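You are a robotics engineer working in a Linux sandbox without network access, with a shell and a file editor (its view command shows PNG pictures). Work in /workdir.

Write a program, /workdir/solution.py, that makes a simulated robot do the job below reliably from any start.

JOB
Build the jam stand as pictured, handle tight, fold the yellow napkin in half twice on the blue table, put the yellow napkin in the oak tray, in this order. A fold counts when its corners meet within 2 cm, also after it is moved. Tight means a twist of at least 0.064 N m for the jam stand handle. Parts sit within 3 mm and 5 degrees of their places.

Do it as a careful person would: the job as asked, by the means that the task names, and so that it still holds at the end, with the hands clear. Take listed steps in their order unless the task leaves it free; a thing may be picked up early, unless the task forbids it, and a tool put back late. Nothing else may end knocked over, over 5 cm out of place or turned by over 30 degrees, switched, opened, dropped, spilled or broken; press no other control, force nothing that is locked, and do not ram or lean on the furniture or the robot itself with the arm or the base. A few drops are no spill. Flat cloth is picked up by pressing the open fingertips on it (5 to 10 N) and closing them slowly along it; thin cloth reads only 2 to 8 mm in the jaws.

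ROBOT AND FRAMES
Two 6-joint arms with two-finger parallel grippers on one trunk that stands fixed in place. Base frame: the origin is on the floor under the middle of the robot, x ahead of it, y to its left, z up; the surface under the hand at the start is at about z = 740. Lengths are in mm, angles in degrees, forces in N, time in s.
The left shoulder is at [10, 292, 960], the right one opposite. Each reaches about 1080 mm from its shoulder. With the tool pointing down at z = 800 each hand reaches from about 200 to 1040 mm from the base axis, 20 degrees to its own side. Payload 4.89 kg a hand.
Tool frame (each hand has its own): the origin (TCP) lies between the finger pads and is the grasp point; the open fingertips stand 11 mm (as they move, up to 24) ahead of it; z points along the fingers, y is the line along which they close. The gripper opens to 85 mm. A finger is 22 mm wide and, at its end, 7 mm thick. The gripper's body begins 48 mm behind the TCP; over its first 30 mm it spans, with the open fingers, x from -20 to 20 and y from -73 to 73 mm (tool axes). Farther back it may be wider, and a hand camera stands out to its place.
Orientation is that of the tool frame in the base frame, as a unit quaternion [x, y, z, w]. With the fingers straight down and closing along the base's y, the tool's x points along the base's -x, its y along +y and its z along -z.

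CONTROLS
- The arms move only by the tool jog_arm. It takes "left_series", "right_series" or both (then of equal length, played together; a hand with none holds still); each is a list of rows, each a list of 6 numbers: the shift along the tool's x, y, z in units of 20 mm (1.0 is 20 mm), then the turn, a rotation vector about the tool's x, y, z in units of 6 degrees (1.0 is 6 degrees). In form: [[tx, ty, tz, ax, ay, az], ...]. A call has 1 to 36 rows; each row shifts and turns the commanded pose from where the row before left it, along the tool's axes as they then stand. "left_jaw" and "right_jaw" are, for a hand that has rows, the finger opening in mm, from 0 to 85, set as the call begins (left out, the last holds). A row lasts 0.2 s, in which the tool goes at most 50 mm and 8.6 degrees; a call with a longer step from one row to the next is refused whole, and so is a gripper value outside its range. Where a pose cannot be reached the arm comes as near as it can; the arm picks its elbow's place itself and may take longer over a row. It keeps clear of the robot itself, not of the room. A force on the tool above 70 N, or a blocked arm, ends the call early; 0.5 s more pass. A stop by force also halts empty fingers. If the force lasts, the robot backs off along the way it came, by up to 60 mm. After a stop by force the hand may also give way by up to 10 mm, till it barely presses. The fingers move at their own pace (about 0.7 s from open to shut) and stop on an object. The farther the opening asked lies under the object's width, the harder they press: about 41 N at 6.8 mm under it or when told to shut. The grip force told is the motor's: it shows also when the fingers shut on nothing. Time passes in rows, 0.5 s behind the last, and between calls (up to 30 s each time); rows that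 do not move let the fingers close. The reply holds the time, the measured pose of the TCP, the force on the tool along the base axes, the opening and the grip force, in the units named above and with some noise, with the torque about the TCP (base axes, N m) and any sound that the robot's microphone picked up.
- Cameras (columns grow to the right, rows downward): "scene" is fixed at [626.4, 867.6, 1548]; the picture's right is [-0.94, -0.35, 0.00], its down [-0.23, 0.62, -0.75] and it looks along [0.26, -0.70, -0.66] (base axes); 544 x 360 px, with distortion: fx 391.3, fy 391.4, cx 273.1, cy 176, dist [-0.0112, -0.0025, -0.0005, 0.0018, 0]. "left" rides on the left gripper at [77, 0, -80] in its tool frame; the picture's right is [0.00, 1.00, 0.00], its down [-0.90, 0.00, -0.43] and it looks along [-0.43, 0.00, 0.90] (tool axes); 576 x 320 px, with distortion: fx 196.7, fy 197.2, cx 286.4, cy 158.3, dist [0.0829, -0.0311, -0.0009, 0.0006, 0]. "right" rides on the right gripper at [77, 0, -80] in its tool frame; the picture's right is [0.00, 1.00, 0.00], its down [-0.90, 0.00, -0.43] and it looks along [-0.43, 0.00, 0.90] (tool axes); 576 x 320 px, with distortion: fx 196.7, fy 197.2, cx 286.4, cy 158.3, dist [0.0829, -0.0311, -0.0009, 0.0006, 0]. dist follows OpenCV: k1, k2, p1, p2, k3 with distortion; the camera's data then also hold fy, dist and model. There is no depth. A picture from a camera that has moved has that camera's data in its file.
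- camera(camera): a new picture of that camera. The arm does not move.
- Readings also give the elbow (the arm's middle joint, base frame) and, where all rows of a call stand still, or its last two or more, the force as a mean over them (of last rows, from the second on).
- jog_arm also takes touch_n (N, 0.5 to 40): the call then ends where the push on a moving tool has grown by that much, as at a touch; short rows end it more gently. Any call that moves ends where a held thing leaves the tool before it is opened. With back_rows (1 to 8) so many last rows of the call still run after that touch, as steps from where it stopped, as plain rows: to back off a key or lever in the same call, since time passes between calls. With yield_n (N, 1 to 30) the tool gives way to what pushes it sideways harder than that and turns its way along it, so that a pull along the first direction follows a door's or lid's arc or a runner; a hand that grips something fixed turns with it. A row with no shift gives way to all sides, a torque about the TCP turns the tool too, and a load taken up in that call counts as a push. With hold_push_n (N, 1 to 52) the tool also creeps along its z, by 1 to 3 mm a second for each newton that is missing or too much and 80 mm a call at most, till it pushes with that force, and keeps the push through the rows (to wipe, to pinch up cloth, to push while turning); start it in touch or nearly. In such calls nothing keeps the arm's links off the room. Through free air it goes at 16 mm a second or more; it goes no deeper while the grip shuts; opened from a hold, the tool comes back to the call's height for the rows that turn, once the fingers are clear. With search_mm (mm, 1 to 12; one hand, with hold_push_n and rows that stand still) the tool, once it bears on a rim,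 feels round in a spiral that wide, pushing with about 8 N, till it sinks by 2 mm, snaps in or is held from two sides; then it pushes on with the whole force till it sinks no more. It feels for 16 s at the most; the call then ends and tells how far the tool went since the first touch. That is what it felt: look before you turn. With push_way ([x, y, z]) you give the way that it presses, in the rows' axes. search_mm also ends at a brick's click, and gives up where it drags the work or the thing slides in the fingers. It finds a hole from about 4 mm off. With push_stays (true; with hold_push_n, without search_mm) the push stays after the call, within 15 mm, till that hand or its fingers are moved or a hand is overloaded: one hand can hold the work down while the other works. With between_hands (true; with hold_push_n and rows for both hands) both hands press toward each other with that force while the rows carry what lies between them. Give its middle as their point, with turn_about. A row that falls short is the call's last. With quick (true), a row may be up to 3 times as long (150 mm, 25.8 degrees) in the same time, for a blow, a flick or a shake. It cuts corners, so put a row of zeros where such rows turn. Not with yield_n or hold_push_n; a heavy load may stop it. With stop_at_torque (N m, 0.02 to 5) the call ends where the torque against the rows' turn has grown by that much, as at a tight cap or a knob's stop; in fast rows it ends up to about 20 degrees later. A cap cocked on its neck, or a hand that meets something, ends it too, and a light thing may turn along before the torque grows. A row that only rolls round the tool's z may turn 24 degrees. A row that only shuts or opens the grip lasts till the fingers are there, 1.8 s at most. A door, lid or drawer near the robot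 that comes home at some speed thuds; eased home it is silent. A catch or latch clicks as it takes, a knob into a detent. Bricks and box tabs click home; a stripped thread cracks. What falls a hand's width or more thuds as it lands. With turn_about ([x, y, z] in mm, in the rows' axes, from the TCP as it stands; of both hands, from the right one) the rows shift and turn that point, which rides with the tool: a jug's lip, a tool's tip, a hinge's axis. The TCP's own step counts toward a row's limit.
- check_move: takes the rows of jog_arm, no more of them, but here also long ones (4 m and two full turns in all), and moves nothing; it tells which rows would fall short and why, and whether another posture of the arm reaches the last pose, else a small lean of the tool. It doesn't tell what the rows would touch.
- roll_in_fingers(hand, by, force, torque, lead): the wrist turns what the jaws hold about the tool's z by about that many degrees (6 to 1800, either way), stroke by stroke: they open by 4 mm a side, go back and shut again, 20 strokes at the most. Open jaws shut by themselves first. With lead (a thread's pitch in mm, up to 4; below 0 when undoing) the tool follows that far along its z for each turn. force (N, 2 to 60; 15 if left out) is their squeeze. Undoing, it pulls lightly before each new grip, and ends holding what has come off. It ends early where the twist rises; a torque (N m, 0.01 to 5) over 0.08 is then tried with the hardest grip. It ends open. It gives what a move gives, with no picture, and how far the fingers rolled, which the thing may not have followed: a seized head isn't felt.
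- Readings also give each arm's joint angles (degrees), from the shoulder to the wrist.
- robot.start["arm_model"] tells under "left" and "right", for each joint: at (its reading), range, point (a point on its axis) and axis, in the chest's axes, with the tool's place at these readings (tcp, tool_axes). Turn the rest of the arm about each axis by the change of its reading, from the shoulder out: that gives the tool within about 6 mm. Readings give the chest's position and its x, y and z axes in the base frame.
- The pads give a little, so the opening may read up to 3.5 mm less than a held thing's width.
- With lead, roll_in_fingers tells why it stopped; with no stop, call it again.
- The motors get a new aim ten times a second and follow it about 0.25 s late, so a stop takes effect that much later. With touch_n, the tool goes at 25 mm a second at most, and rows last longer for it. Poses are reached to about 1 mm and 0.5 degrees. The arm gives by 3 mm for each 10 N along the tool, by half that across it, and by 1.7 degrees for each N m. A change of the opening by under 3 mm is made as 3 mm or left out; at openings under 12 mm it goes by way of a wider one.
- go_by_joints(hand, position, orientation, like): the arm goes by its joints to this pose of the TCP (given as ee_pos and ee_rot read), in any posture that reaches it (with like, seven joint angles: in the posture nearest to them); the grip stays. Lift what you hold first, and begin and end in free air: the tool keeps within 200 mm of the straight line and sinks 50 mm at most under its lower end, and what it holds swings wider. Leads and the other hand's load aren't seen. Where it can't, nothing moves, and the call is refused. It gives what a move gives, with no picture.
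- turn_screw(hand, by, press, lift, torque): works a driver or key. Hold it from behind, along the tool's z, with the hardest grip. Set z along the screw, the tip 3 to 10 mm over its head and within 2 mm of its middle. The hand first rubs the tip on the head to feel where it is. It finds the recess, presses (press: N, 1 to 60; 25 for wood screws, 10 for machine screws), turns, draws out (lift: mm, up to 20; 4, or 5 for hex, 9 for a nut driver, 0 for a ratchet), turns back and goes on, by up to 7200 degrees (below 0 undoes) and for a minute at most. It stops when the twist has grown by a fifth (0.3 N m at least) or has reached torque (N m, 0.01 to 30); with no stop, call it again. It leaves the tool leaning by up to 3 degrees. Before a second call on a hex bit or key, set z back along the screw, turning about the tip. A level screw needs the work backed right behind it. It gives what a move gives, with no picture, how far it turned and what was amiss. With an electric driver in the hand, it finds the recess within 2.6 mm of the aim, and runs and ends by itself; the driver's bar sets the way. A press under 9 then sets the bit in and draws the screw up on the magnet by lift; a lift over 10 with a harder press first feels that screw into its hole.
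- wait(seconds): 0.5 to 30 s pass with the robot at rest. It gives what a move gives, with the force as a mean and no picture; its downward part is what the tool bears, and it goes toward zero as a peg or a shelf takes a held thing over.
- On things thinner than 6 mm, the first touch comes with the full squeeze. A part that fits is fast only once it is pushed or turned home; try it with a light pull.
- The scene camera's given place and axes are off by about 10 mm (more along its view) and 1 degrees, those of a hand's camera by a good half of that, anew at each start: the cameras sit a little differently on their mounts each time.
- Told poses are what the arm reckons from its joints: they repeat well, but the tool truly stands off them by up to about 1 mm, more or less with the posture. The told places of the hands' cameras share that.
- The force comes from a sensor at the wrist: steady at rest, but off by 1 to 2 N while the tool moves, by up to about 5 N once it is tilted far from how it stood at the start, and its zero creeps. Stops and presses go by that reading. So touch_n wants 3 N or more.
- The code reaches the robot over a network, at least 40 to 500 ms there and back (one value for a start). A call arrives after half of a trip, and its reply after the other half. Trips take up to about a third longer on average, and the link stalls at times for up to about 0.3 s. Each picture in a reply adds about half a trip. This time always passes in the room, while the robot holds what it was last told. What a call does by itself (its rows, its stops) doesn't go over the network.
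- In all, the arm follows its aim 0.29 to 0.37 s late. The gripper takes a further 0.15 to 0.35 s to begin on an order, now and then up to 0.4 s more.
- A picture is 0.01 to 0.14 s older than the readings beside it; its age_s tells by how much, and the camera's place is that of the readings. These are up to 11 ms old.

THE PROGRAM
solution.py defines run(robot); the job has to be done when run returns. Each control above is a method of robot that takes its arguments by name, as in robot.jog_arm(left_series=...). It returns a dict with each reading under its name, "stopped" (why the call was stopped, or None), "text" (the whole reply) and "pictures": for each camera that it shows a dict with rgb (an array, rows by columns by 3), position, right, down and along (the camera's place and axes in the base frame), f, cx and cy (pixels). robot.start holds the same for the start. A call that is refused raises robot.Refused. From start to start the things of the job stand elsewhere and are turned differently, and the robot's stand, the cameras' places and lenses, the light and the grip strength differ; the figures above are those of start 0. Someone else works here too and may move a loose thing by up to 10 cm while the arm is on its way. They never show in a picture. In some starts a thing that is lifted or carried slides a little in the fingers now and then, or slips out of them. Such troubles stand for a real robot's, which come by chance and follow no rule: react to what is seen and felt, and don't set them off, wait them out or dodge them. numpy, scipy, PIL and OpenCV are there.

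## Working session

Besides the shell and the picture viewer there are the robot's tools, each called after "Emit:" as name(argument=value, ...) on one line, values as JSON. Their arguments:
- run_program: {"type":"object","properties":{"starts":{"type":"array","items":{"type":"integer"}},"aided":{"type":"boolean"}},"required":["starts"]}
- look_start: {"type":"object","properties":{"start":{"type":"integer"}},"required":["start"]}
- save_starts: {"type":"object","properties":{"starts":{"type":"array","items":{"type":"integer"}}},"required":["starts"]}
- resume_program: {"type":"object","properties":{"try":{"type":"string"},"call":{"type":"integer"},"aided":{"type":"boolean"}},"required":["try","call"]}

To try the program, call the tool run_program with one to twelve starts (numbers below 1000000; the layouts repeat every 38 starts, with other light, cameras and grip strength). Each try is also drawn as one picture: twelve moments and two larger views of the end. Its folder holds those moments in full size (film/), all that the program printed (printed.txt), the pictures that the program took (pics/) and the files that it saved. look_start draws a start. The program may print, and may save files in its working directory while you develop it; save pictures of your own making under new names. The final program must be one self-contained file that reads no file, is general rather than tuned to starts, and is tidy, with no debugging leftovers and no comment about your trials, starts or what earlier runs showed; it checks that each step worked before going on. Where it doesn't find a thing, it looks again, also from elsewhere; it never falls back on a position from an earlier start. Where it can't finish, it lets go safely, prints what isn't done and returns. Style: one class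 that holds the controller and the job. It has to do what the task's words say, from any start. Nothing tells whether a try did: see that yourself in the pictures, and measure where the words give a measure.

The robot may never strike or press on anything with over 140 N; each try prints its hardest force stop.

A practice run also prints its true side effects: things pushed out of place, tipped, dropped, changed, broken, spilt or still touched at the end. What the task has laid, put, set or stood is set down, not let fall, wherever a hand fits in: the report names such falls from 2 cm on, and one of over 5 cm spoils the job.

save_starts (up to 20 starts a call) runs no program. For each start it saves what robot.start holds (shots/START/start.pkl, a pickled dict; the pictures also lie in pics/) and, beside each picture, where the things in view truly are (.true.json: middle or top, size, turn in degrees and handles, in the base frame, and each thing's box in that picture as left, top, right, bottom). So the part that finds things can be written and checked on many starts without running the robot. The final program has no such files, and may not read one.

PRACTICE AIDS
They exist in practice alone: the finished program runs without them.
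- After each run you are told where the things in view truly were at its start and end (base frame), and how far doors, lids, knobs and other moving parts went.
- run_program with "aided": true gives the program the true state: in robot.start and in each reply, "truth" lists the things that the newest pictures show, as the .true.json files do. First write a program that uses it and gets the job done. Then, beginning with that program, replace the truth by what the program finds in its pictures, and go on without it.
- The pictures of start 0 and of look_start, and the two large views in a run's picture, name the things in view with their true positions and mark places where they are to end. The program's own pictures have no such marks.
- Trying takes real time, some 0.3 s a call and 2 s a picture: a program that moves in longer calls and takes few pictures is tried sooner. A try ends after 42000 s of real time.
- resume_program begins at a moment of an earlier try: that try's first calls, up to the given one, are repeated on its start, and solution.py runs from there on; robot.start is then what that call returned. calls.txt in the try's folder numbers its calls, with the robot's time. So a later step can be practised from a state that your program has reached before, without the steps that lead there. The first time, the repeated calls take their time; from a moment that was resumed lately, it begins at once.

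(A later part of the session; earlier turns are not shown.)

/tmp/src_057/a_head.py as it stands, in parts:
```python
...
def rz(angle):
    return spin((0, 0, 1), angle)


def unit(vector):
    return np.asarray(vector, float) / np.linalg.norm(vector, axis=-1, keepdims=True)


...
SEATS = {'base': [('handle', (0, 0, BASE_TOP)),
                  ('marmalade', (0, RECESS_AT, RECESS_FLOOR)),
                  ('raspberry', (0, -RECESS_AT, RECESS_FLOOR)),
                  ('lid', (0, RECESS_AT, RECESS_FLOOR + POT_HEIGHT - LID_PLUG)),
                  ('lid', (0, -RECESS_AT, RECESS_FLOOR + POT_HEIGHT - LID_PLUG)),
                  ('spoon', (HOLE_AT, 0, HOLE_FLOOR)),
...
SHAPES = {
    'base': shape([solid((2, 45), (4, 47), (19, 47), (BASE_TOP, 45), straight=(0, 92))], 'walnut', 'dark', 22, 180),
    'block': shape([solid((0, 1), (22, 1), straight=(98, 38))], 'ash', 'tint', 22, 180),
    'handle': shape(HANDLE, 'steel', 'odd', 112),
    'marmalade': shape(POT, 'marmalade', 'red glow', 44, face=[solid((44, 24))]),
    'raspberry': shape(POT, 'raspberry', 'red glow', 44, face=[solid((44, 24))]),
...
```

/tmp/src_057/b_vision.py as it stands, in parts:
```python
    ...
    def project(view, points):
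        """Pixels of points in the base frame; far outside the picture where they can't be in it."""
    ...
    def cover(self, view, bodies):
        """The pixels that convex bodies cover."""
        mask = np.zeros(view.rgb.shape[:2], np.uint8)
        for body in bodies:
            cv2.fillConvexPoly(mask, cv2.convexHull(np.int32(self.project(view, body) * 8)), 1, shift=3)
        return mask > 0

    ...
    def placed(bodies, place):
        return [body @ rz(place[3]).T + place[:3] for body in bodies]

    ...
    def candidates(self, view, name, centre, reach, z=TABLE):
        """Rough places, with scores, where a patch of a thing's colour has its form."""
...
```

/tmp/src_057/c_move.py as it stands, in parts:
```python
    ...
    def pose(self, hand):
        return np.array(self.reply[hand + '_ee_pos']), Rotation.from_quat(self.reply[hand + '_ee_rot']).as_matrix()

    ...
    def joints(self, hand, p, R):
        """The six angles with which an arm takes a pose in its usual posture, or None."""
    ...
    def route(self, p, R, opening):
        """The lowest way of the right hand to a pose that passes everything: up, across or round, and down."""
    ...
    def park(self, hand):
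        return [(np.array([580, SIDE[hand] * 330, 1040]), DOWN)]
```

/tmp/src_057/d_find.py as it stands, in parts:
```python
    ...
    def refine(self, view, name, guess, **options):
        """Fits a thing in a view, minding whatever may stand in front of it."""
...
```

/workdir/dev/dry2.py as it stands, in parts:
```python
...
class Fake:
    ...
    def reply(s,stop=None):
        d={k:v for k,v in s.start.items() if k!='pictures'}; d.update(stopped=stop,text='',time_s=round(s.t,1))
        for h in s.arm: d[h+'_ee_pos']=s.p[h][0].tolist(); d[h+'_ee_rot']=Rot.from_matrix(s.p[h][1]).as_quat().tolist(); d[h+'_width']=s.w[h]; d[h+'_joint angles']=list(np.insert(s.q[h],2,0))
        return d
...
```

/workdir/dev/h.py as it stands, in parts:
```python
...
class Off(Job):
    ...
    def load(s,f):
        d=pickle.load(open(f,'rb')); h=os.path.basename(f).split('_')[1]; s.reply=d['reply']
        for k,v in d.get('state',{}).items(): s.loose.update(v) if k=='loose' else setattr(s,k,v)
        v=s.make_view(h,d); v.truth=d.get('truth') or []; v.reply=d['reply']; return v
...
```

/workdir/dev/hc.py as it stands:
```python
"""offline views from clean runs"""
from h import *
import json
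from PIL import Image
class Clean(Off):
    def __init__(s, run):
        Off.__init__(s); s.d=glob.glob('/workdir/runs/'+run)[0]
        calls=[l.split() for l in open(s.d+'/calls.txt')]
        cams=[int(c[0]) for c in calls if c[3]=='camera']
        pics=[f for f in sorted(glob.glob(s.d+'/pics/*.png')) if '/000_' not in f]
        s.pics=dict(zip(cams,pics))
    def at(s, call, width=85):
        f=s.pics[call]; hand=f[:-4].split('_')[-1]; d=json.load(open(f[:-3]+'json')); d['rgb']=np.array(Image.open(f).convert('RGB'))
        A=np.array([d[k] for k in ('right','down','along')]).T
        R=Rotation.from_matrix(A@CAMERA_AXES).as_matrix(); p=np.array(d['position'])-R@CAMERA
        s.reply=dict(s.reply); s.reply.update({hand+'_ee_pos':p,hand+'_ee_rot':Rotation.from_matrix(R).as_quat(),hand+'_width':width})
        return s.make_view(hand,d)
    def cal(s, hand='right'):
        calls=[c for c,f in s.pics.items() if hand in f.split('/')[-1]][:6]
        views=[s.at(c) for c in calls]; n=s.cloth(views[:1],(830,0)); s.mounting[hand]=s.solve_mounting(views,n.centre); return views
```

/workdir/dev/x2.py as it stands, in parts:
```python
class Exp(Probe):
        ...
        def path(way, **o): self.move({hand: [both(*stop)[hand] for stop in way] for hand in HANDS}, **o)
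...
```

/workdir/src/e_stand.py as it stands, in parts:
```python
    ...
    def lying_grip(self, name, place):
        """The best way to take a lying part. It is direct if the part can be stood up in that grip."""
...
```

View /tmp/r0.png

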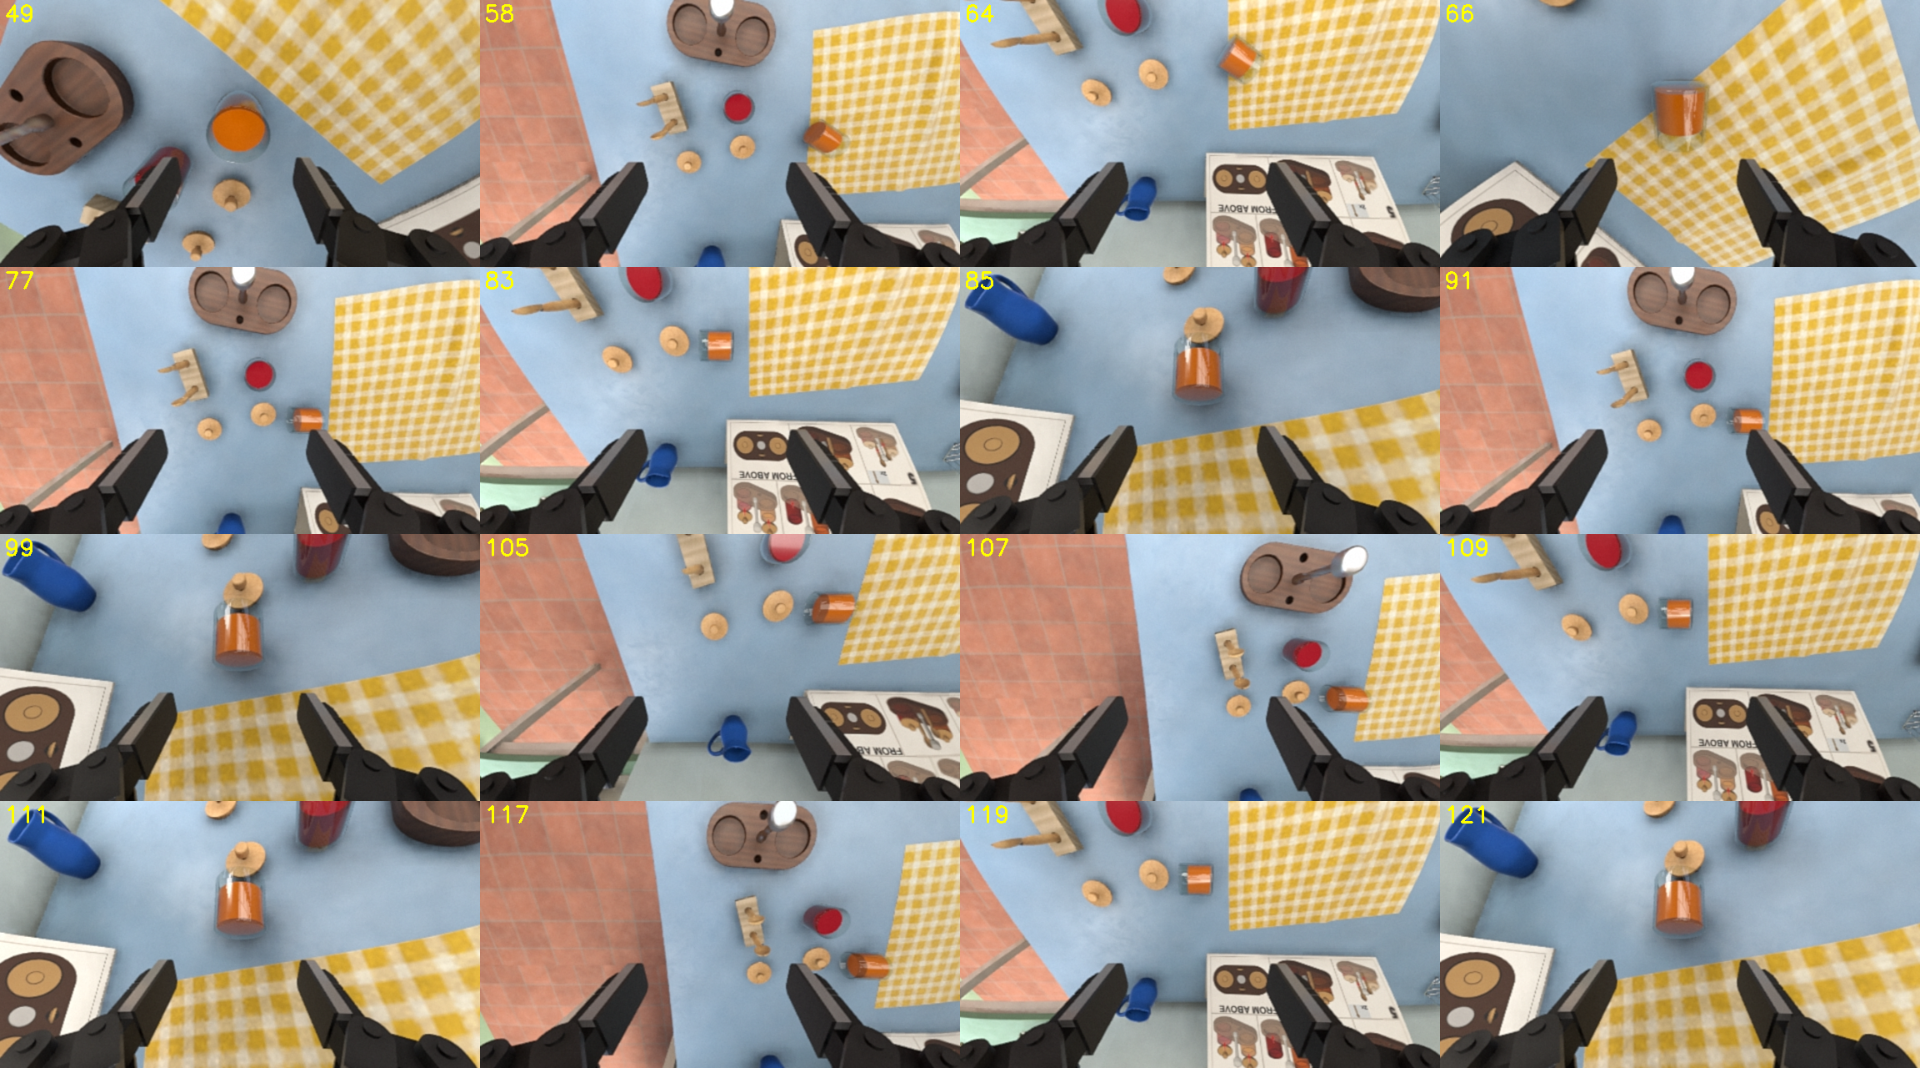

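```bash
cd /workdir && ls runs/057_start3069/film; python - <<'E'
from PIL import Image
import glob
fs=sorted(glob.glob('/workdir/runs/057_start3069/film/*.png'))
ims=[Image.open(f).convert('RGB') for f in fs[7:11]]
w,h=ims[0].size
o=Image.new('RGB',(2*w,2*h))
for i,im in enumerate(ims): o.paste(im.resize((w,h)),((i%2)*w,(i//2)*h))
o.save('/tmp/r0.png'); print(o.size)
E
cd dev; cat > v60.py <<'E'
from hc import *
c=Clean('057_start3069'); c.cal(); c.riders['base']=[SEATS['base'][0]]
c.loose['base']=[np.array([681,-336,740,-10.])]; c.loose['block']=[np.array([814,-439,740,15.])]
c.loose['lid']=[np.array([901,-289,740,0.]),np.array([938,-411,740,0.])]; c.loose['raspberry']=[np.array([806,-305,740,0.])]
pl=np.array([904,-201,740,-92.]); c.loose['lying marmalade']=[pl]
c.at(85,76); c.aim['right']=c.pose('right'); c.reply['right_joint angles']=list(np.insert(c.joints('right',*c.pose('right')),2,0))
plan=c.lying_grip('marmalade',pl); print(plan.direct,plan.roll)
def show(way):
    now=c.aim['right']
    for p,R in way:
        for t in np.linspace(0,1,5)[1:]:
            S=Slerp([0,1],Rotation.from_matrix([now[1],R]))(t).as_matrix(); q=now[0]+(p-now[0])*t
            a=c.joints('right',q,S); print(q.round(),S[:,2].round(2),None if a is None else a.round())
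        now=(p,R)
show(c.route(plan.point-95*plan.R[:,2],plan.R,76)); print('to park'); show(c.route(*c.park('right')[0],76))
E
python v60.py
```

```text
00_0s.png
01_16s.png
02_48s.png
03_71s.png
04_89s.png
05_184s.png
06_206s.png
07_245s.png
08_290s.png
09_347s.png
10_411s.png
11_473s.png
(1280, 800)
True 0
[ 888. -120.  836.] [ 0.17 -0.71 -0.68] [ 23.  79.  14.  84. 136. -55.]
[ 888. -120.  839.] [ 0.17 -0.71 -0.68] [ 23.  79.  14.  83. 136. -55.]
[ 888. -120.  842.] [ 0.17 -0.71 -0.68] [ 23.  79.  14.  83. 136. -55.]
[ 888. -120.  845.] [ 0.17 -0.71 -0.68] [ 23.  79.  14.  83. 136. -55.]
[ 889. -140.  845.] [ 0.44 -0.63 -0.64] [ 22.  64.  52. 132. 138. -91.]
[ 891. -160.  845.] [ 0.66 -0.43 -0.61] [  18.   60.   69.  167.  128. -125.]
[ 893. -181.  845.] [ 0.78 -0.17 -0.6 ] [  13.   56.   80.  187.  110. -151.]
[ 894. -201.  845.] [ 0.79  0.12 -0.6 ] [   5.   54.   86.  193.   87. -173.]
[ 896. -221.  845.] [ 0.7   0.37 -0.61] [ -2.  53.  86. 188.  67. 167.]
[ 898. -242.  845.] [ 0.53  0.56 -0.64] [ -7.  53.  82. 170.  51. 141.]
[ 899. -262.  845.] [ 0.29  0.68 -0.67] [-11.  54.  72. 139.  44. 109.]
[ 901. -282.  845.] [ 0.02  0.71 -0.71] [-12.  59.  53. 103.  46.  77.]
[ 901. -282.  842.] [ 0.02  0.71 -0.71] [-12.  59.  53. 103.  46.  77.]
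[ 901. -282.  840.] [ 0.02  0.71 -0.71] [-12.  59.  54. 103.  46.  77.]
[ 901. -282.  838.] [ 0.02  0.71 -0.71] [-12.  59.  54. 104.  46.  77.]
[ 901. -282.  835.] [ 0.02  0.71 -0.71] [-12.  59.  54. 104.  46.  77.]
to park
[ 888. -120.  833.] [ 0.17 -0.71 -0.68] [ 23.  79.  15.  84. 136. -55.]
[ 888. -120.  833.] [ 0.17 -0.71 -0.68] [ 23.  79.  15.  84. 136. -55.]
[ 888. -120.  833.] [ 0.17 -0.71 -0.68] [ 23.  79.  15.  84. 136. -55.]
[ 888. -120.  833.] [ 0.17 -0.71 -0.68] [ 23.  79.  15.  84. 136. -55.]
[ 849. -146.  859.] [ 0.09 -0.66 -0.74] [ 21.  66.  35.  89. 131. -45.]
[ 811. -172.  884.] [ 0.02 -0.59 -0.81] [ 18.  56.  48.  93. 125. -37.]
[ 772. -199.  910.] [-0.03 -0.5  -0.86] [ 16.  47.  59.  96. 119. -29.]
[ 734. -225.  936.] [-0.06 -0.4  -0.91] [ 13.  38.  69.  99. 112. -23.]
[ 695. -251.  962.] [-0.07 -0.3  -0.95] [  9.  30.  78. 101. 107. -17.]
[ 657. -277.  988.] [-0.07 -0.2  -0.98] [  5.  22.  87. 103. 101. -13.]
[ 618. -304. 1014.] [-0.04 -0.1  -0.99] [  1.  13.  94. 105.  96.  -8.]
[ 580. -330. 1040.] [ 0.  0. -1.] [ -5.   4. 101. 105.  90.  -5.]
[ 580. -330. 1040.] [ 0.  0. -1.] [ -5.   4. 101. 105.  90.  -5.]
[ 580. -330. 1040.] [ 0.  0. -1.] [ -5.   4. 101. 105.  90.  -5.]
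[ 580. -330. 1040.] [ 0.  0. -1.] [ -5.   4. 101. 105.  90.  -5.]
[ 580. -330. 1040.] [ 0.  0. -1.] [ -5.   4. 101. 105.  90.  -5.]
```

View /tmp/r0.png

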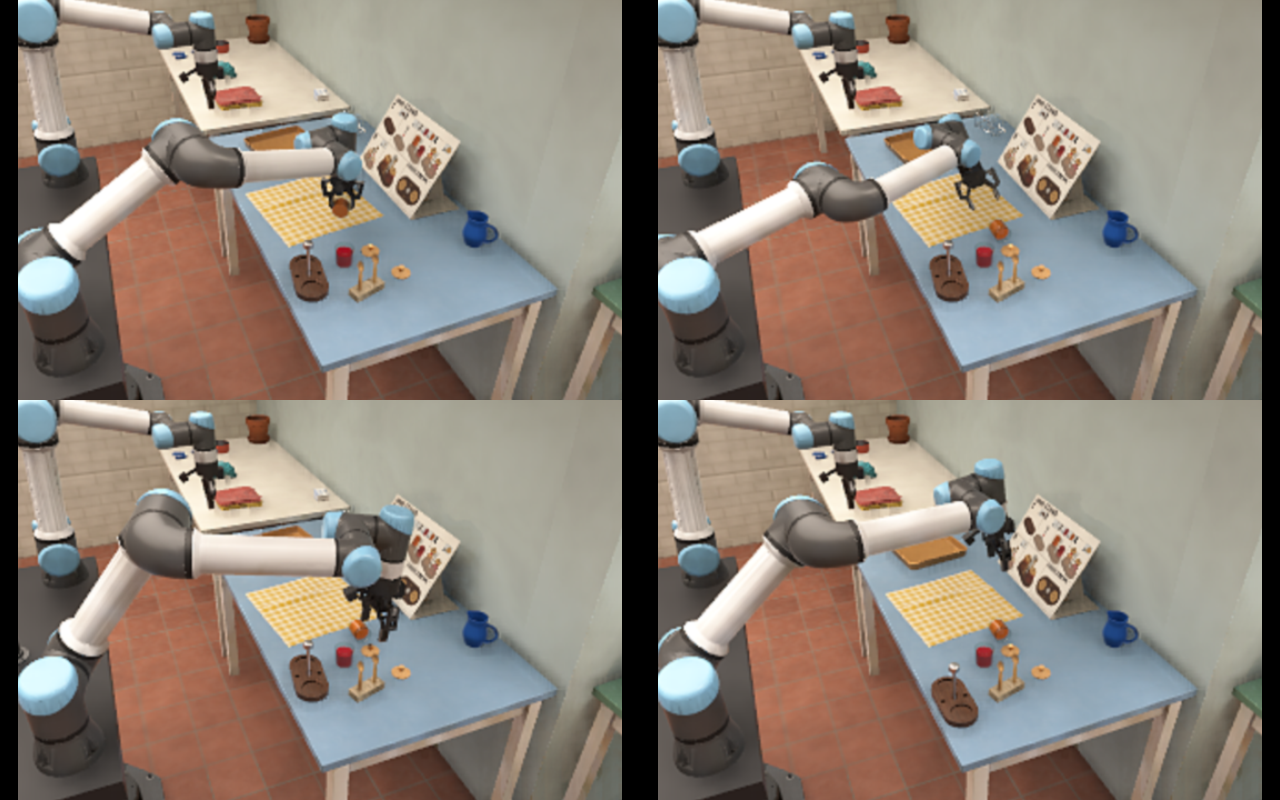

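```bash
cd /workdir/dev && grep -l "foot_first" *.py; cat > v61.py <<'E'
from h import *
import collections
rows=[]
for d in sorted(glob.glob('/workdir/runs/0[2-5]*')):
    if not os.path.exists(d+'/log.txt'): continue
    L=open(d+'/log.txt').read()
    if 'lying marmalade' not in L and 'lying raspberry' not in L: continue
    n=0
    for f in sorted(glob.glob(d+'/p*_right_*.pkl')):
        D=pickle.load(open(f,'rb'))
        for t in D.get('truth') or []:
            if t['name'] in ('marmalade pot','raspberry jam pot') and 80<t.get('tilt',0)<100 and 'state' in D and not D['state'].get('held'):
                rows.append((f,t)); n+=1
    print(d.split('/')[-1],n, rows[-1][1] if n else '')
pickle.dump(rows,open('/tmp/lyingpots.pkl','wb'))
E
python v61.py | cut -c1-330
```

```text
029_start32 0 
030_start36 13 {'name': 'raspberry jam pot', 'centre': [835.0, -300.0, 768.0], 'size': [56.0, 56.0, 60.0], 'yaw': 65.0, 'tilt': 90, 'foot_top_z': [728.0, 807.0]}
030_start50 0 
037_start2026 0 
```

```bash
cd /workdir/dev && cat > v61.py <<'E'
from hc import *
import collections
rows=[]
for d in sorted(glob.glob('/workdir/runs/0[2-5]*')):
    if not os.path.exists(d+'/log.txt') or 'HITCH' not in open(d+'/log.txt').read(): continue
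    n=0
    for f in sorted(glob.glob(d+'/p*_right_*.pkl')):
        D=pickle.load(open(f,'rb'))
        for t in D.get('truth') or []:
            if t['name'] in ('marmalade pot','raspberry jam pot') and 80<t.get('tilt',0)<100 and t['centre'][2]>760 and t['centre'][2]<772:
                rows.append((f,t,'state' in D, bool(D.get('state',{}).get('held')))); n+=1
    if n: print(d.split('/')[-1],n, collections.Counter((r[1]['name'][:4],tuple(r[1]['centre'][:2]),r[2],r[3]) for r in rows[-n:]))
pickle.dump(rows,open('/tmp/lyingpots.pkl','wb'))
E
python v61.py | cut -c1-400
```

```text
030_start36 13 Counter({('rasp', (835.0, -300.0), True, False): 13})
037_start2022 30 Counter({('rasp', (765.0, -327.0), True, False): 30})
```

```bash
cd /workdir/dev && cat > v62.py <<'E'
from hc import *
rows=pickle.load(open('/tmp/lyingpots.pkl','rb'))
data=[]
for f,t,_,_ in rows:
    j=Off(); v=j.load(f); name='lying raspberry'
    j.loose={k:[] for k in j.loose}; j.held=None
    found=[j.refine(v,name,g) for g,s in j.candidates(v,name,np.array(t['centre'][:2]),25)]
    if found and found[0][1]>0.5 and found[0][2]>0.5: data.append((f.split('/')[-2][:12]+'/'+f.split('/')[-1][1:4],name,v,found[0][0],np.array(t['centre'][:2])))
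c=Clean('057_start3069'); c.cal()
for k in sorted(c.pics):
    if k<58: continue
    v=c.at(k,76 if k in (66,85,99,111,121,131,143) else 85); name='lying marmalade'
    g=np.array([870.5,-135.5,740,58.]) if k<70 else np.array([904,-201.5,740,-92.])
    p,s,m=c.refine(v,name,g)
    if s>0.5 and m>0.4: data.append(('3069/%d'%k,name,v,p,g[:2]+6*rz(g[3])[:2,0]))
pickle.dump([(a,b,vars(v),p,t) for a,b,v,p,t in data],open('/tmp/lp.pkl','wb'))
ims=[]
for tag,name,v,p,t in data:
    ok=(t-p[:2])@rz(p[3])[:2,0]
    u=c.project(v,np.r_[p[:2],768]); r=int(55*197/np.linalg.norm(v.eye-np.r_[p[:2],768]))
    a=cv2.getRectSubPix(v.rgb,(2*r,2*r),(float(u[0]),float(u[1]))); a=cv2.resize(a,(200,200),interpolation=cv2.INTER_CUBIC).clip(0,255).astype(np.uint8)
    cv2.putText(a,tag[-9:]+' %.0f'%ok,(2,14),0,0.5,(255,255,0),1); ims.append(a)
while len(ims)%8: ims.append(ims[0]*0)
Image.fromarray(np.vstack([np.hstack(ims[i:i+8]) for i in range(0,len(ims),8)])).save('/tmp/r0.png'); print(len(data))
E
python v62.py
```

```text
58
```

View /tmp/r0.png

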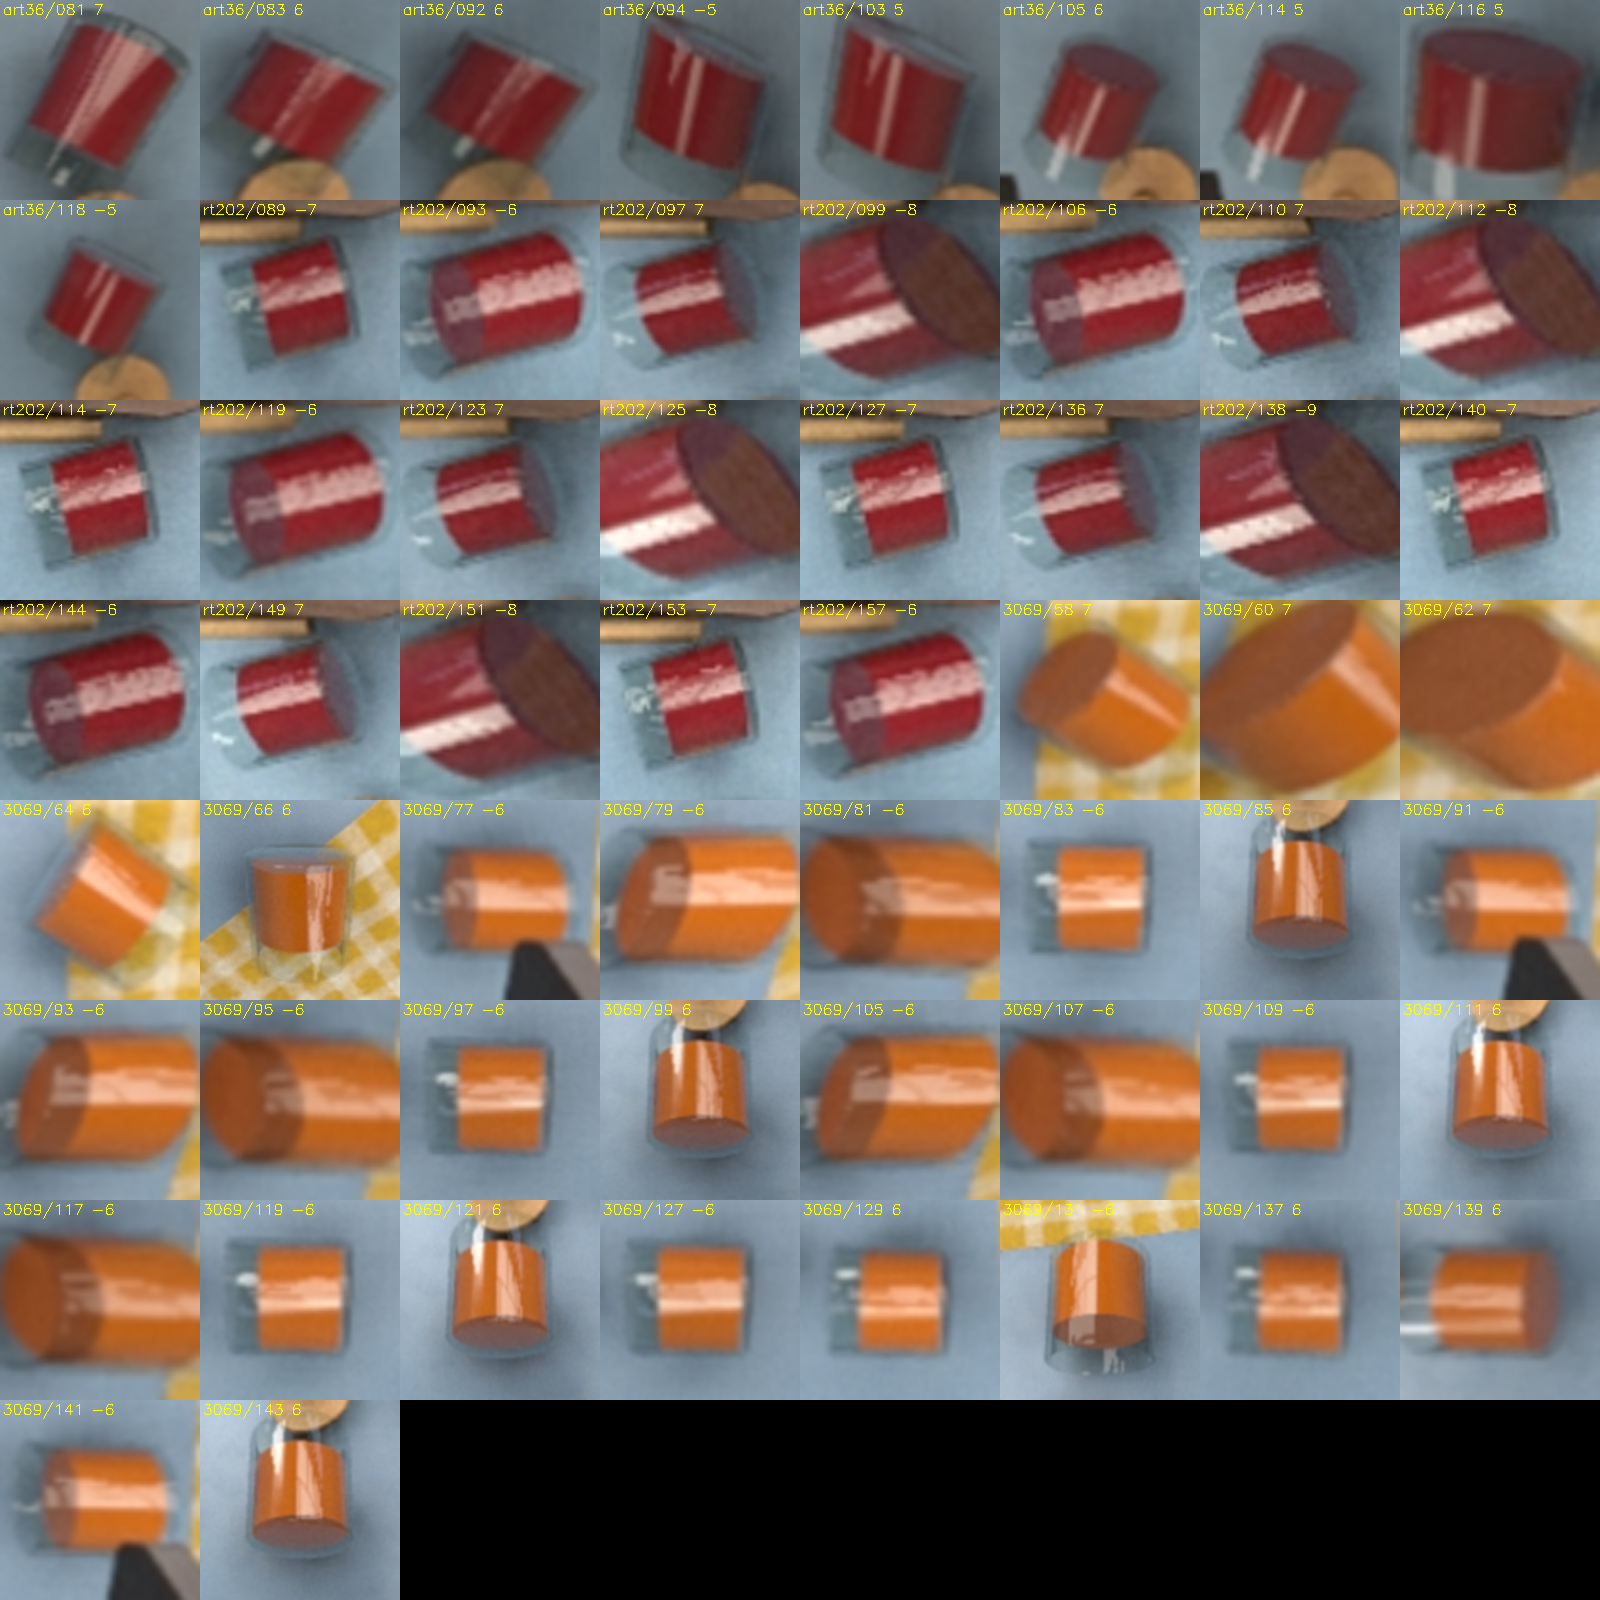

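```bash
cd /workdir/dev && cat > v63.py <<'E'
from h import *
j=Off(); data=pickle.load(open('/tmp/lp.pkl','rb'))
res={}
for tag,name,v,p,t in data:
    v=SimpleNamespace(**v); p=p.copy()
    if (t-p[:2])@rz(p[3])[:2,0]<0: p[3]+=180
    this,other=(j.cover(v,j.placed(SHAPES[name].bodies,p+(0,0,0,a)))&v.free for a in (0,180))
    A,B=this&~other,other&~this
    L=np.log(v.rgb+8); Ls=cv2.GaussianBlur(L,(0,0),0.7)
    g=np.hypot(cv2.Sobel(Ls.mean(2),-1,1,0),cv2.Sobel(Ls.mean(2),-1,0,1))
    F={'tint':lambda m:np.median((L[...,0]-L[...,2])[m]),'g/b':lambda m:np.median((L[...,1]-L[...,2])[m]),
       'green':lambda m:np.median((2*L[...,1]-L[...,2]-L[...,0])[m]),'g/r':lambda m:np.median((L[...,1]-L[...,0])[m]),
       'green2':lambda m:np.median((L[...,1]-0.55*L[...,2]-0.45*L[...,0])[m]),
       'dark':lambda m:-np.median(L.mean(2)[m]),'grad':lambda m:np.mean(g[m]),'gradmed':lambda m:np.median(g[m])}
    if min(A.sum(),B.sum())<3: continue
    ray=unit(np.r_[p[:2],768]-v.eye); ang=np.degrees(np.arcsin(ray@rz(p[3])[:,0]))
    row={k:f(A)-f(B) for k,f in F.items()}
    for k in row: res.setdefault(k,[]).append(row[k])
    print(tag[-9:],'ang %4.0f'%ang,'px %4d'%min(A.sum(),B.sum()),' '.join('%s %6.3f'%kv for kv in row.items()))
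print({k:int((np.array(x)>0).sum()) for k,x in res.items()},len(res['tint']))
E
python v63.py
```

```text
art36/081 ang   -7 px  367 tint  0.043 g/b  0.056 green  0.058 g/r  0.010 green2  0.034 dark  0.435 grad  0.467 gradmed  0.363
art36/083 ang    3 px  283 tint  0.176 g/b  0.101 green  0.051 g/r -0.082 green2  0.037 dark  0.222 grad  0.307 gradmed  0.207
art36/092 ang    3 px  279 tint  0.169 g/b  0.103 green  0.050 g/r -0.075 green2  0.040 dark  0.237 grad  0.298 gradmed  0.200
art36/094 ang   11 px  394 tint -0.002 g/b  0.024 green  0.045 g/r  0.023 green2  0.024 dark  0.074 grad  0.143 gradmed  0.107
art36/103 ang   12 px  400 tint  0.005 g/b  0.025 green  0.041 g/r  0.017 green2  0.021 dark  0.048 grad  0.148 gradmed  0.099
art36/105 ang   28 px  145 tint  0.073 g/b  0.053 green  0.041 g/r -0.029 green2  0.025 dark -0.113 grad  0.162 gradmed  0.098
art36/114 ang   28 px  137 tint  0.067 g/b  0.044 green  0.040 g/r -0.028 green2  0.025 dark -0.110 grad  0.142 gradmed  0.089
art36/116 ang   27 px  290 tint  0.056 g/b  0.043 green  0.024 g/r -0.013 green2  0.015 dark -0.011 grad  0.148 gradmed  0.131
art36/118 ang   10 px  235 tint -0.001 g/b  0.034 green  0.046 g/r  0.015 green2  0.028 dark  0.131 grad  0.181 gradmed  0.180
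rt202/089 ang   -3 px  292 tint -0.035 g/b  0.014 green  0.057 g/r  0.047 green2  0.027 dark  0.113 grad  0.193 gradmed  0.251
rt202/093 ang  -25 px  256 tint -0.015 g/b  0.011 green  0.033 g/r  0.026 green2  0.016 dark  0.336 grad  0.290 gradmed  0.279
rt202/097 ang   23 px  236 tint  0.009 g/b  0.023 green  0.035 g/r  0.013 green2  0.018 dark -0.410 grad  0.045 gradmed  0.017
rt202/099 ang   40 px  340 tint -0.017 g/b  0.018 green  0.049 g/r  0.034 green2  0.023 dark -0.290 grad -0.029 gradmed -0.100
rt202/106 ang  -25 px  264 tint -0.016 g/b  0.011 green  0.030 g/r  0.023 green2  0.015 dark  0.340 grad  0.279 gradmed  0.284
rt202/110 ang   23 px  234 tint  0.007 g/b  0.026 green  0.042 g/r  0.018 green2  0.021 dark -0.418 grad  0.052 gradmed  0.012
rt202/112 ang   40 px  334 tint -0.019 g/b  0.015 green  0.042 g/r  0.029 green2  0.020 dark -0.263 grad -0.016 gradmed -0.100
rt202/114 ang   -2 px  288 tint -0.040 g/b  0.015 green  0.055 g/r  0.049 green2  0.027 dark  0.131 grad  0.196 gradmed  0.254
rt202/119 ang  -25 px  271 tint -0.018 g/b  0.008 green  0.033 g/r  0.027 green2  0.016 dark  0.336 grad  0.287 gradmed  0.249
rt202/123 ang   22 px  223 tint  0.012 g/b  0.022 green  0.029 g/r  0.010 green2  0.015 dark -0.407 grad  0.040 gradmed  0.009
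rt202/125 ang   40 px  340 tint -0.020 g/b  0.016 green  0.048 g/r  0.033 green2  0.023 dark -0.272 grad  0.021 gradmed -0.084
rt202/127 ang   -2 px  300 tint -0.041 g/b  0.013 green  0.053 g/r  0.046 green2  0.025 dark  0.113 grad  0.210 gradmed  0.269
rt202/136 ang   22 px  237 tint  0.018 g/b  0.023 green  0.032 g/r  0.007 green2  0.016 dark -0.415 grad  0.018 gradmed -0.014
rt202/138 ang   40 px  332 tint -0.016 g/b  0.016 green  0.041 g/r  0.027 green2  0.020 dark -0.272 grad  0.015 gradmed -0.068
rt202/140 ang   -3 px  305 tint -0.041 g/b  0.010 green  0.054 g/r  0.048 green2  0.025 dark  0.133 grad  0.219 gradmed  0.282
rt202/144 ang  -25 px  267 tint -0.019 g/b  0.008 green  0.030 g/r  0.024 green2  0.015 dark  0.345 grad  0.254 gradmed  0.230
rt202/149 ang   22 px  232 tint  0.014 g/b  0.023 green  0.031 g/r  0.006 green2  0.016 dark -0.365 grad  0.029 gradmed -0.006
rt202/151 ang   40 px  336 tint -0.019 g/b  0.016 green  0.049 g/r  0.033 green2  0.024 dark -0.294 grad -0.013 gradmed -0.102
rt202/153 ang   -2 px  294 tint -0.040 g/b  0.014 green  0.057 g/r  0.051 green2  0.028 dark  0.138 grad  0.186 gradmed  0.250
rt202/157 ang  -25 px  270 tint -0.014 g/b  0.010 green  0.031 g/r  0.021 green2  0.015 dark  0.314 grad  0.280 gradmed  0.253
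3069/58 ang   36 px  251 tint  0.656 g/b  0.418 green  0.174 g/r -0.239 green2  0.120 dark -0.164 grad  0.055 gradmed  0.125
3069/60 ang   36 px  426 tint  0.613 g/b  0.399 green  0.169 g/r -0.212 green2  0.116 dark -0.099 grad  0.043 gradmed  0.067
3069/62 ang   49 px  244 tint  0.668 g/b  0.423 green  0.173 g/r -0.242 green2  0.119 dark -0.129 grad  0.060 gradmed  0.087
3069/64 ang   15 px  371 tint  0.653 g/b  0.420 green  0.185 g/r -0.230 green2  0.125 dark -0.070 grad  0.213 gradmed  0.235
3069/66 ang   18 px  777 tint  0.701 g/b  0.456 green  0.214 g/r -0.244 green2  0.141 dark -0.047 grad  0.196 gradmed  0.208
3069/77 ang  -21 px  101 tint -0.020 g/b  0.004 green  0.022 g/r  0.025 green2  0.010 dark  0.218 grad  0.166 gradmed  0.176
3069/79 ang  -32 px  333 tint -0.771 g/b -0.486 green -0.201 g/r  0.287 green2 -0.139 dark  0.241 grad  0.030 gradmed  0.053
3069/81 ang  -40 px  224 tint -0.602 g/b -0.345 green -0.101 g/r  0.251 green2 -0.080 dark  0.449 grad  0.068 gradmed  0.019
3069/83 ang    0 px  343 tint -0.008 g/b  0.018 green  0.043 g/r  0.028 green2  0.022 dark  0.155 grad  0.197 gradmed  0.201
3069/85 ang   27 px  717 tint  0.544 g/b  0.288 green  0.042 g/r -0.263 green2  0.040 dark -0.272 grad  0.217 gradmed  0.121
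3069/91 ang  -22 px   93 tint -0.014 g/b  0.003 green  0.024 g/r  0.021 green2  0.011 dark  0.219 grad  0.158 gradmed  0.174
3069/93 ang  -32 px  324 tint -0.751 g/b -0.472 green -0.193 g/r  0.283 green2 -0.135 dark  0.254 grad  0.027 gradmed  0.003
3069/95 ang  -40 px  215 tint -0.612 g/b -0.349 green -0.096 g/r  0.255 green2 -0.078 dark  0.450 grad  0.040 gradmed  0.023
3069/97 ang    0 px  341 tint -0.013 g/b  0.014 green  0.047 g/r  0.032 green2  0.023 dark  0.166 grad  0.185 gradmed  0.189
3069/99 ang   27 px  723 tint  0.564 g/b  0.299 green  0.044 g/r -0.267 green2  0.043 dark -0.283 grad  0.223 gradmed  0.121
3069/105 ang  -31 px  321 tint -0.792 g/b -0.496 green -0.211 g/r  0.294 green2 -0.145 dark  0.242 grad  0.028 gradmed  0.020
3069/107 ang  -40 px  212 tint -0.608 g/b -0.343 green -0.097 g/r  0.255 green2 -0.078 dark  0.449 grad  0.031 gradmed  0.003
3069/109 ang    0 px  343 tint -0.015 g/b  0.015 green  0.047 g/r  0.033 green2  0.023 dark  0.156 grad  0.184 gradmed  0.187
3069/111 ang   27 px  720 tint  0.569 g/b  0.298 green  0.039 g/r -0.272 green2  0.042 dark -0.272 grad  0.216 gradmed  0.104
3069/117 ang  -40 px  224 tint -0.609 g/b -0.348 green -0.097 g/r  0.255 green2 -0.079 dark  0.442 grad  0.054 gradmed  0.023
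3069/119 ang    0 px  333 tint -0.019 g/b  0.014 green  0.045 g/r  0.033 green2  0.020 dark  0.168 grad  0.200 gradmed  0.190
3069/121 ang   27 px  724 tint  0.556 g/b  0.297 green  0.040 g/r -0.266 green2  0.039 dark -0.267 grad  0.206 gradmed  0.127
3069/127 ang    0 px  335 tint -0.018 g/b  0.013 green  0.045 g/r  0.032 green2  0.022 dark  0.162 grad  0.153 gradmed  0.175
3069/129 ang   -1 px  225 tint  0.003 g/b  0.022 green  0.036 g/r  0.013 green2  0.019 dark  0.090 grad  0.178 gradmed  0.196
3069/131 ang  -27 px  713 tint -0.638 g/b -0.391 green -0.149 g/r  0.249 green2 -0.106 dark  0.361 grad  0.030 gradmed  0.025
3069/137 ang   -0 px  227 tint  0.002 g/b  0.024 green  0.040 g/r  0.017 green2  0.020 dark  0.069 grad  0.208 gradmed  0.229
3069/139 ang   24 px  206 tint  0.087 g/b  0.052 green  0.008 g/r -0.037 green2  0.010 dark -0.109 grad  0.273 gradmed  0.209
3069/141 ang  -22 px  100 tint -0.041 g/b -0.007 green  0.024 g/r  0.032 green2  0.010 dark  0.217 grad  0.141 gradmed  0.175
3069/143 ang   27 px  726 tint  0.565 g/b  0.304 green  0.038 g/r -0.272 green2  0.044 dark -0.278 grad  0.219 gradmed  0.140
{'tint': 25, 'g/b': 49, 'green': 50, 'g/r': 42, 'green2': 50, 'dark': 34, 'grad': 55, 'gradmed': 51} 58
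```

```bash
cd /workdir; ls; ls src dev | head -120; cmp solution.py /tmp/solution_057.py && echo same; wc -l solution.py
```

```text
__pycache__
ctr
dev
pics
runs
shots
solution.py
src
start0
view
dev:
_e.py
_t.py
base.py
build.sh
col.py
crop.py
dry.py
dry2.py
e1.py
e10.py
e11.py
e12.py
e2.py
e3.py
e36.py
e37.py
e38.py
e39.py
e4.py
e40.py
e5.py
e6.py
e60.py
e61.py
e62.py
e63.py
e64.py
e65.py
e7.py
e8.py
e9.py
ed.py
eq.py
f1.pkl
fix.pkl
h.py
hc.py
inj1.py
inj2.py
inj3.py
inj4.py
inj5.py
inj6.py
inj7.py
inj8.py
jam6.py
kin.py
lg.sh
m6.py
mk53.py
mont.py
mounts.pkl
nap10.py
nap11.py
nap12.py
nap13.py
nap14.py
nap6.py
nap7.py
nap8.py
nap9.py
pk2.py
pokes.py
probe.py
r.sh
reach.py
res.sh
res53.py
res54.py
sheet.py
show.sh
sp1.py
st53.pkl
tr1.py
v1.py
v10.py
v11.py
v12.py
v13.py
v14.py
v15.py
v16.py
v17.py
v18.py
v19.py
v2.py
v20.py
v21.py
v22.py
v23.py
v24.py
v25.py
v26.py
v27.py
v28.py
v29.py
v3.py
v30.py
v31.py
v32.py
v33.py
v34.py
v35.py
v36.py
v37.py
v38.py
v39.py
v4.py
v40.py
v41.py
v42.py
v43.py
v44.py
v45.py
v46.py
v47.py
v48.py
v49.py
v5.py
same
1397 solution.py
```

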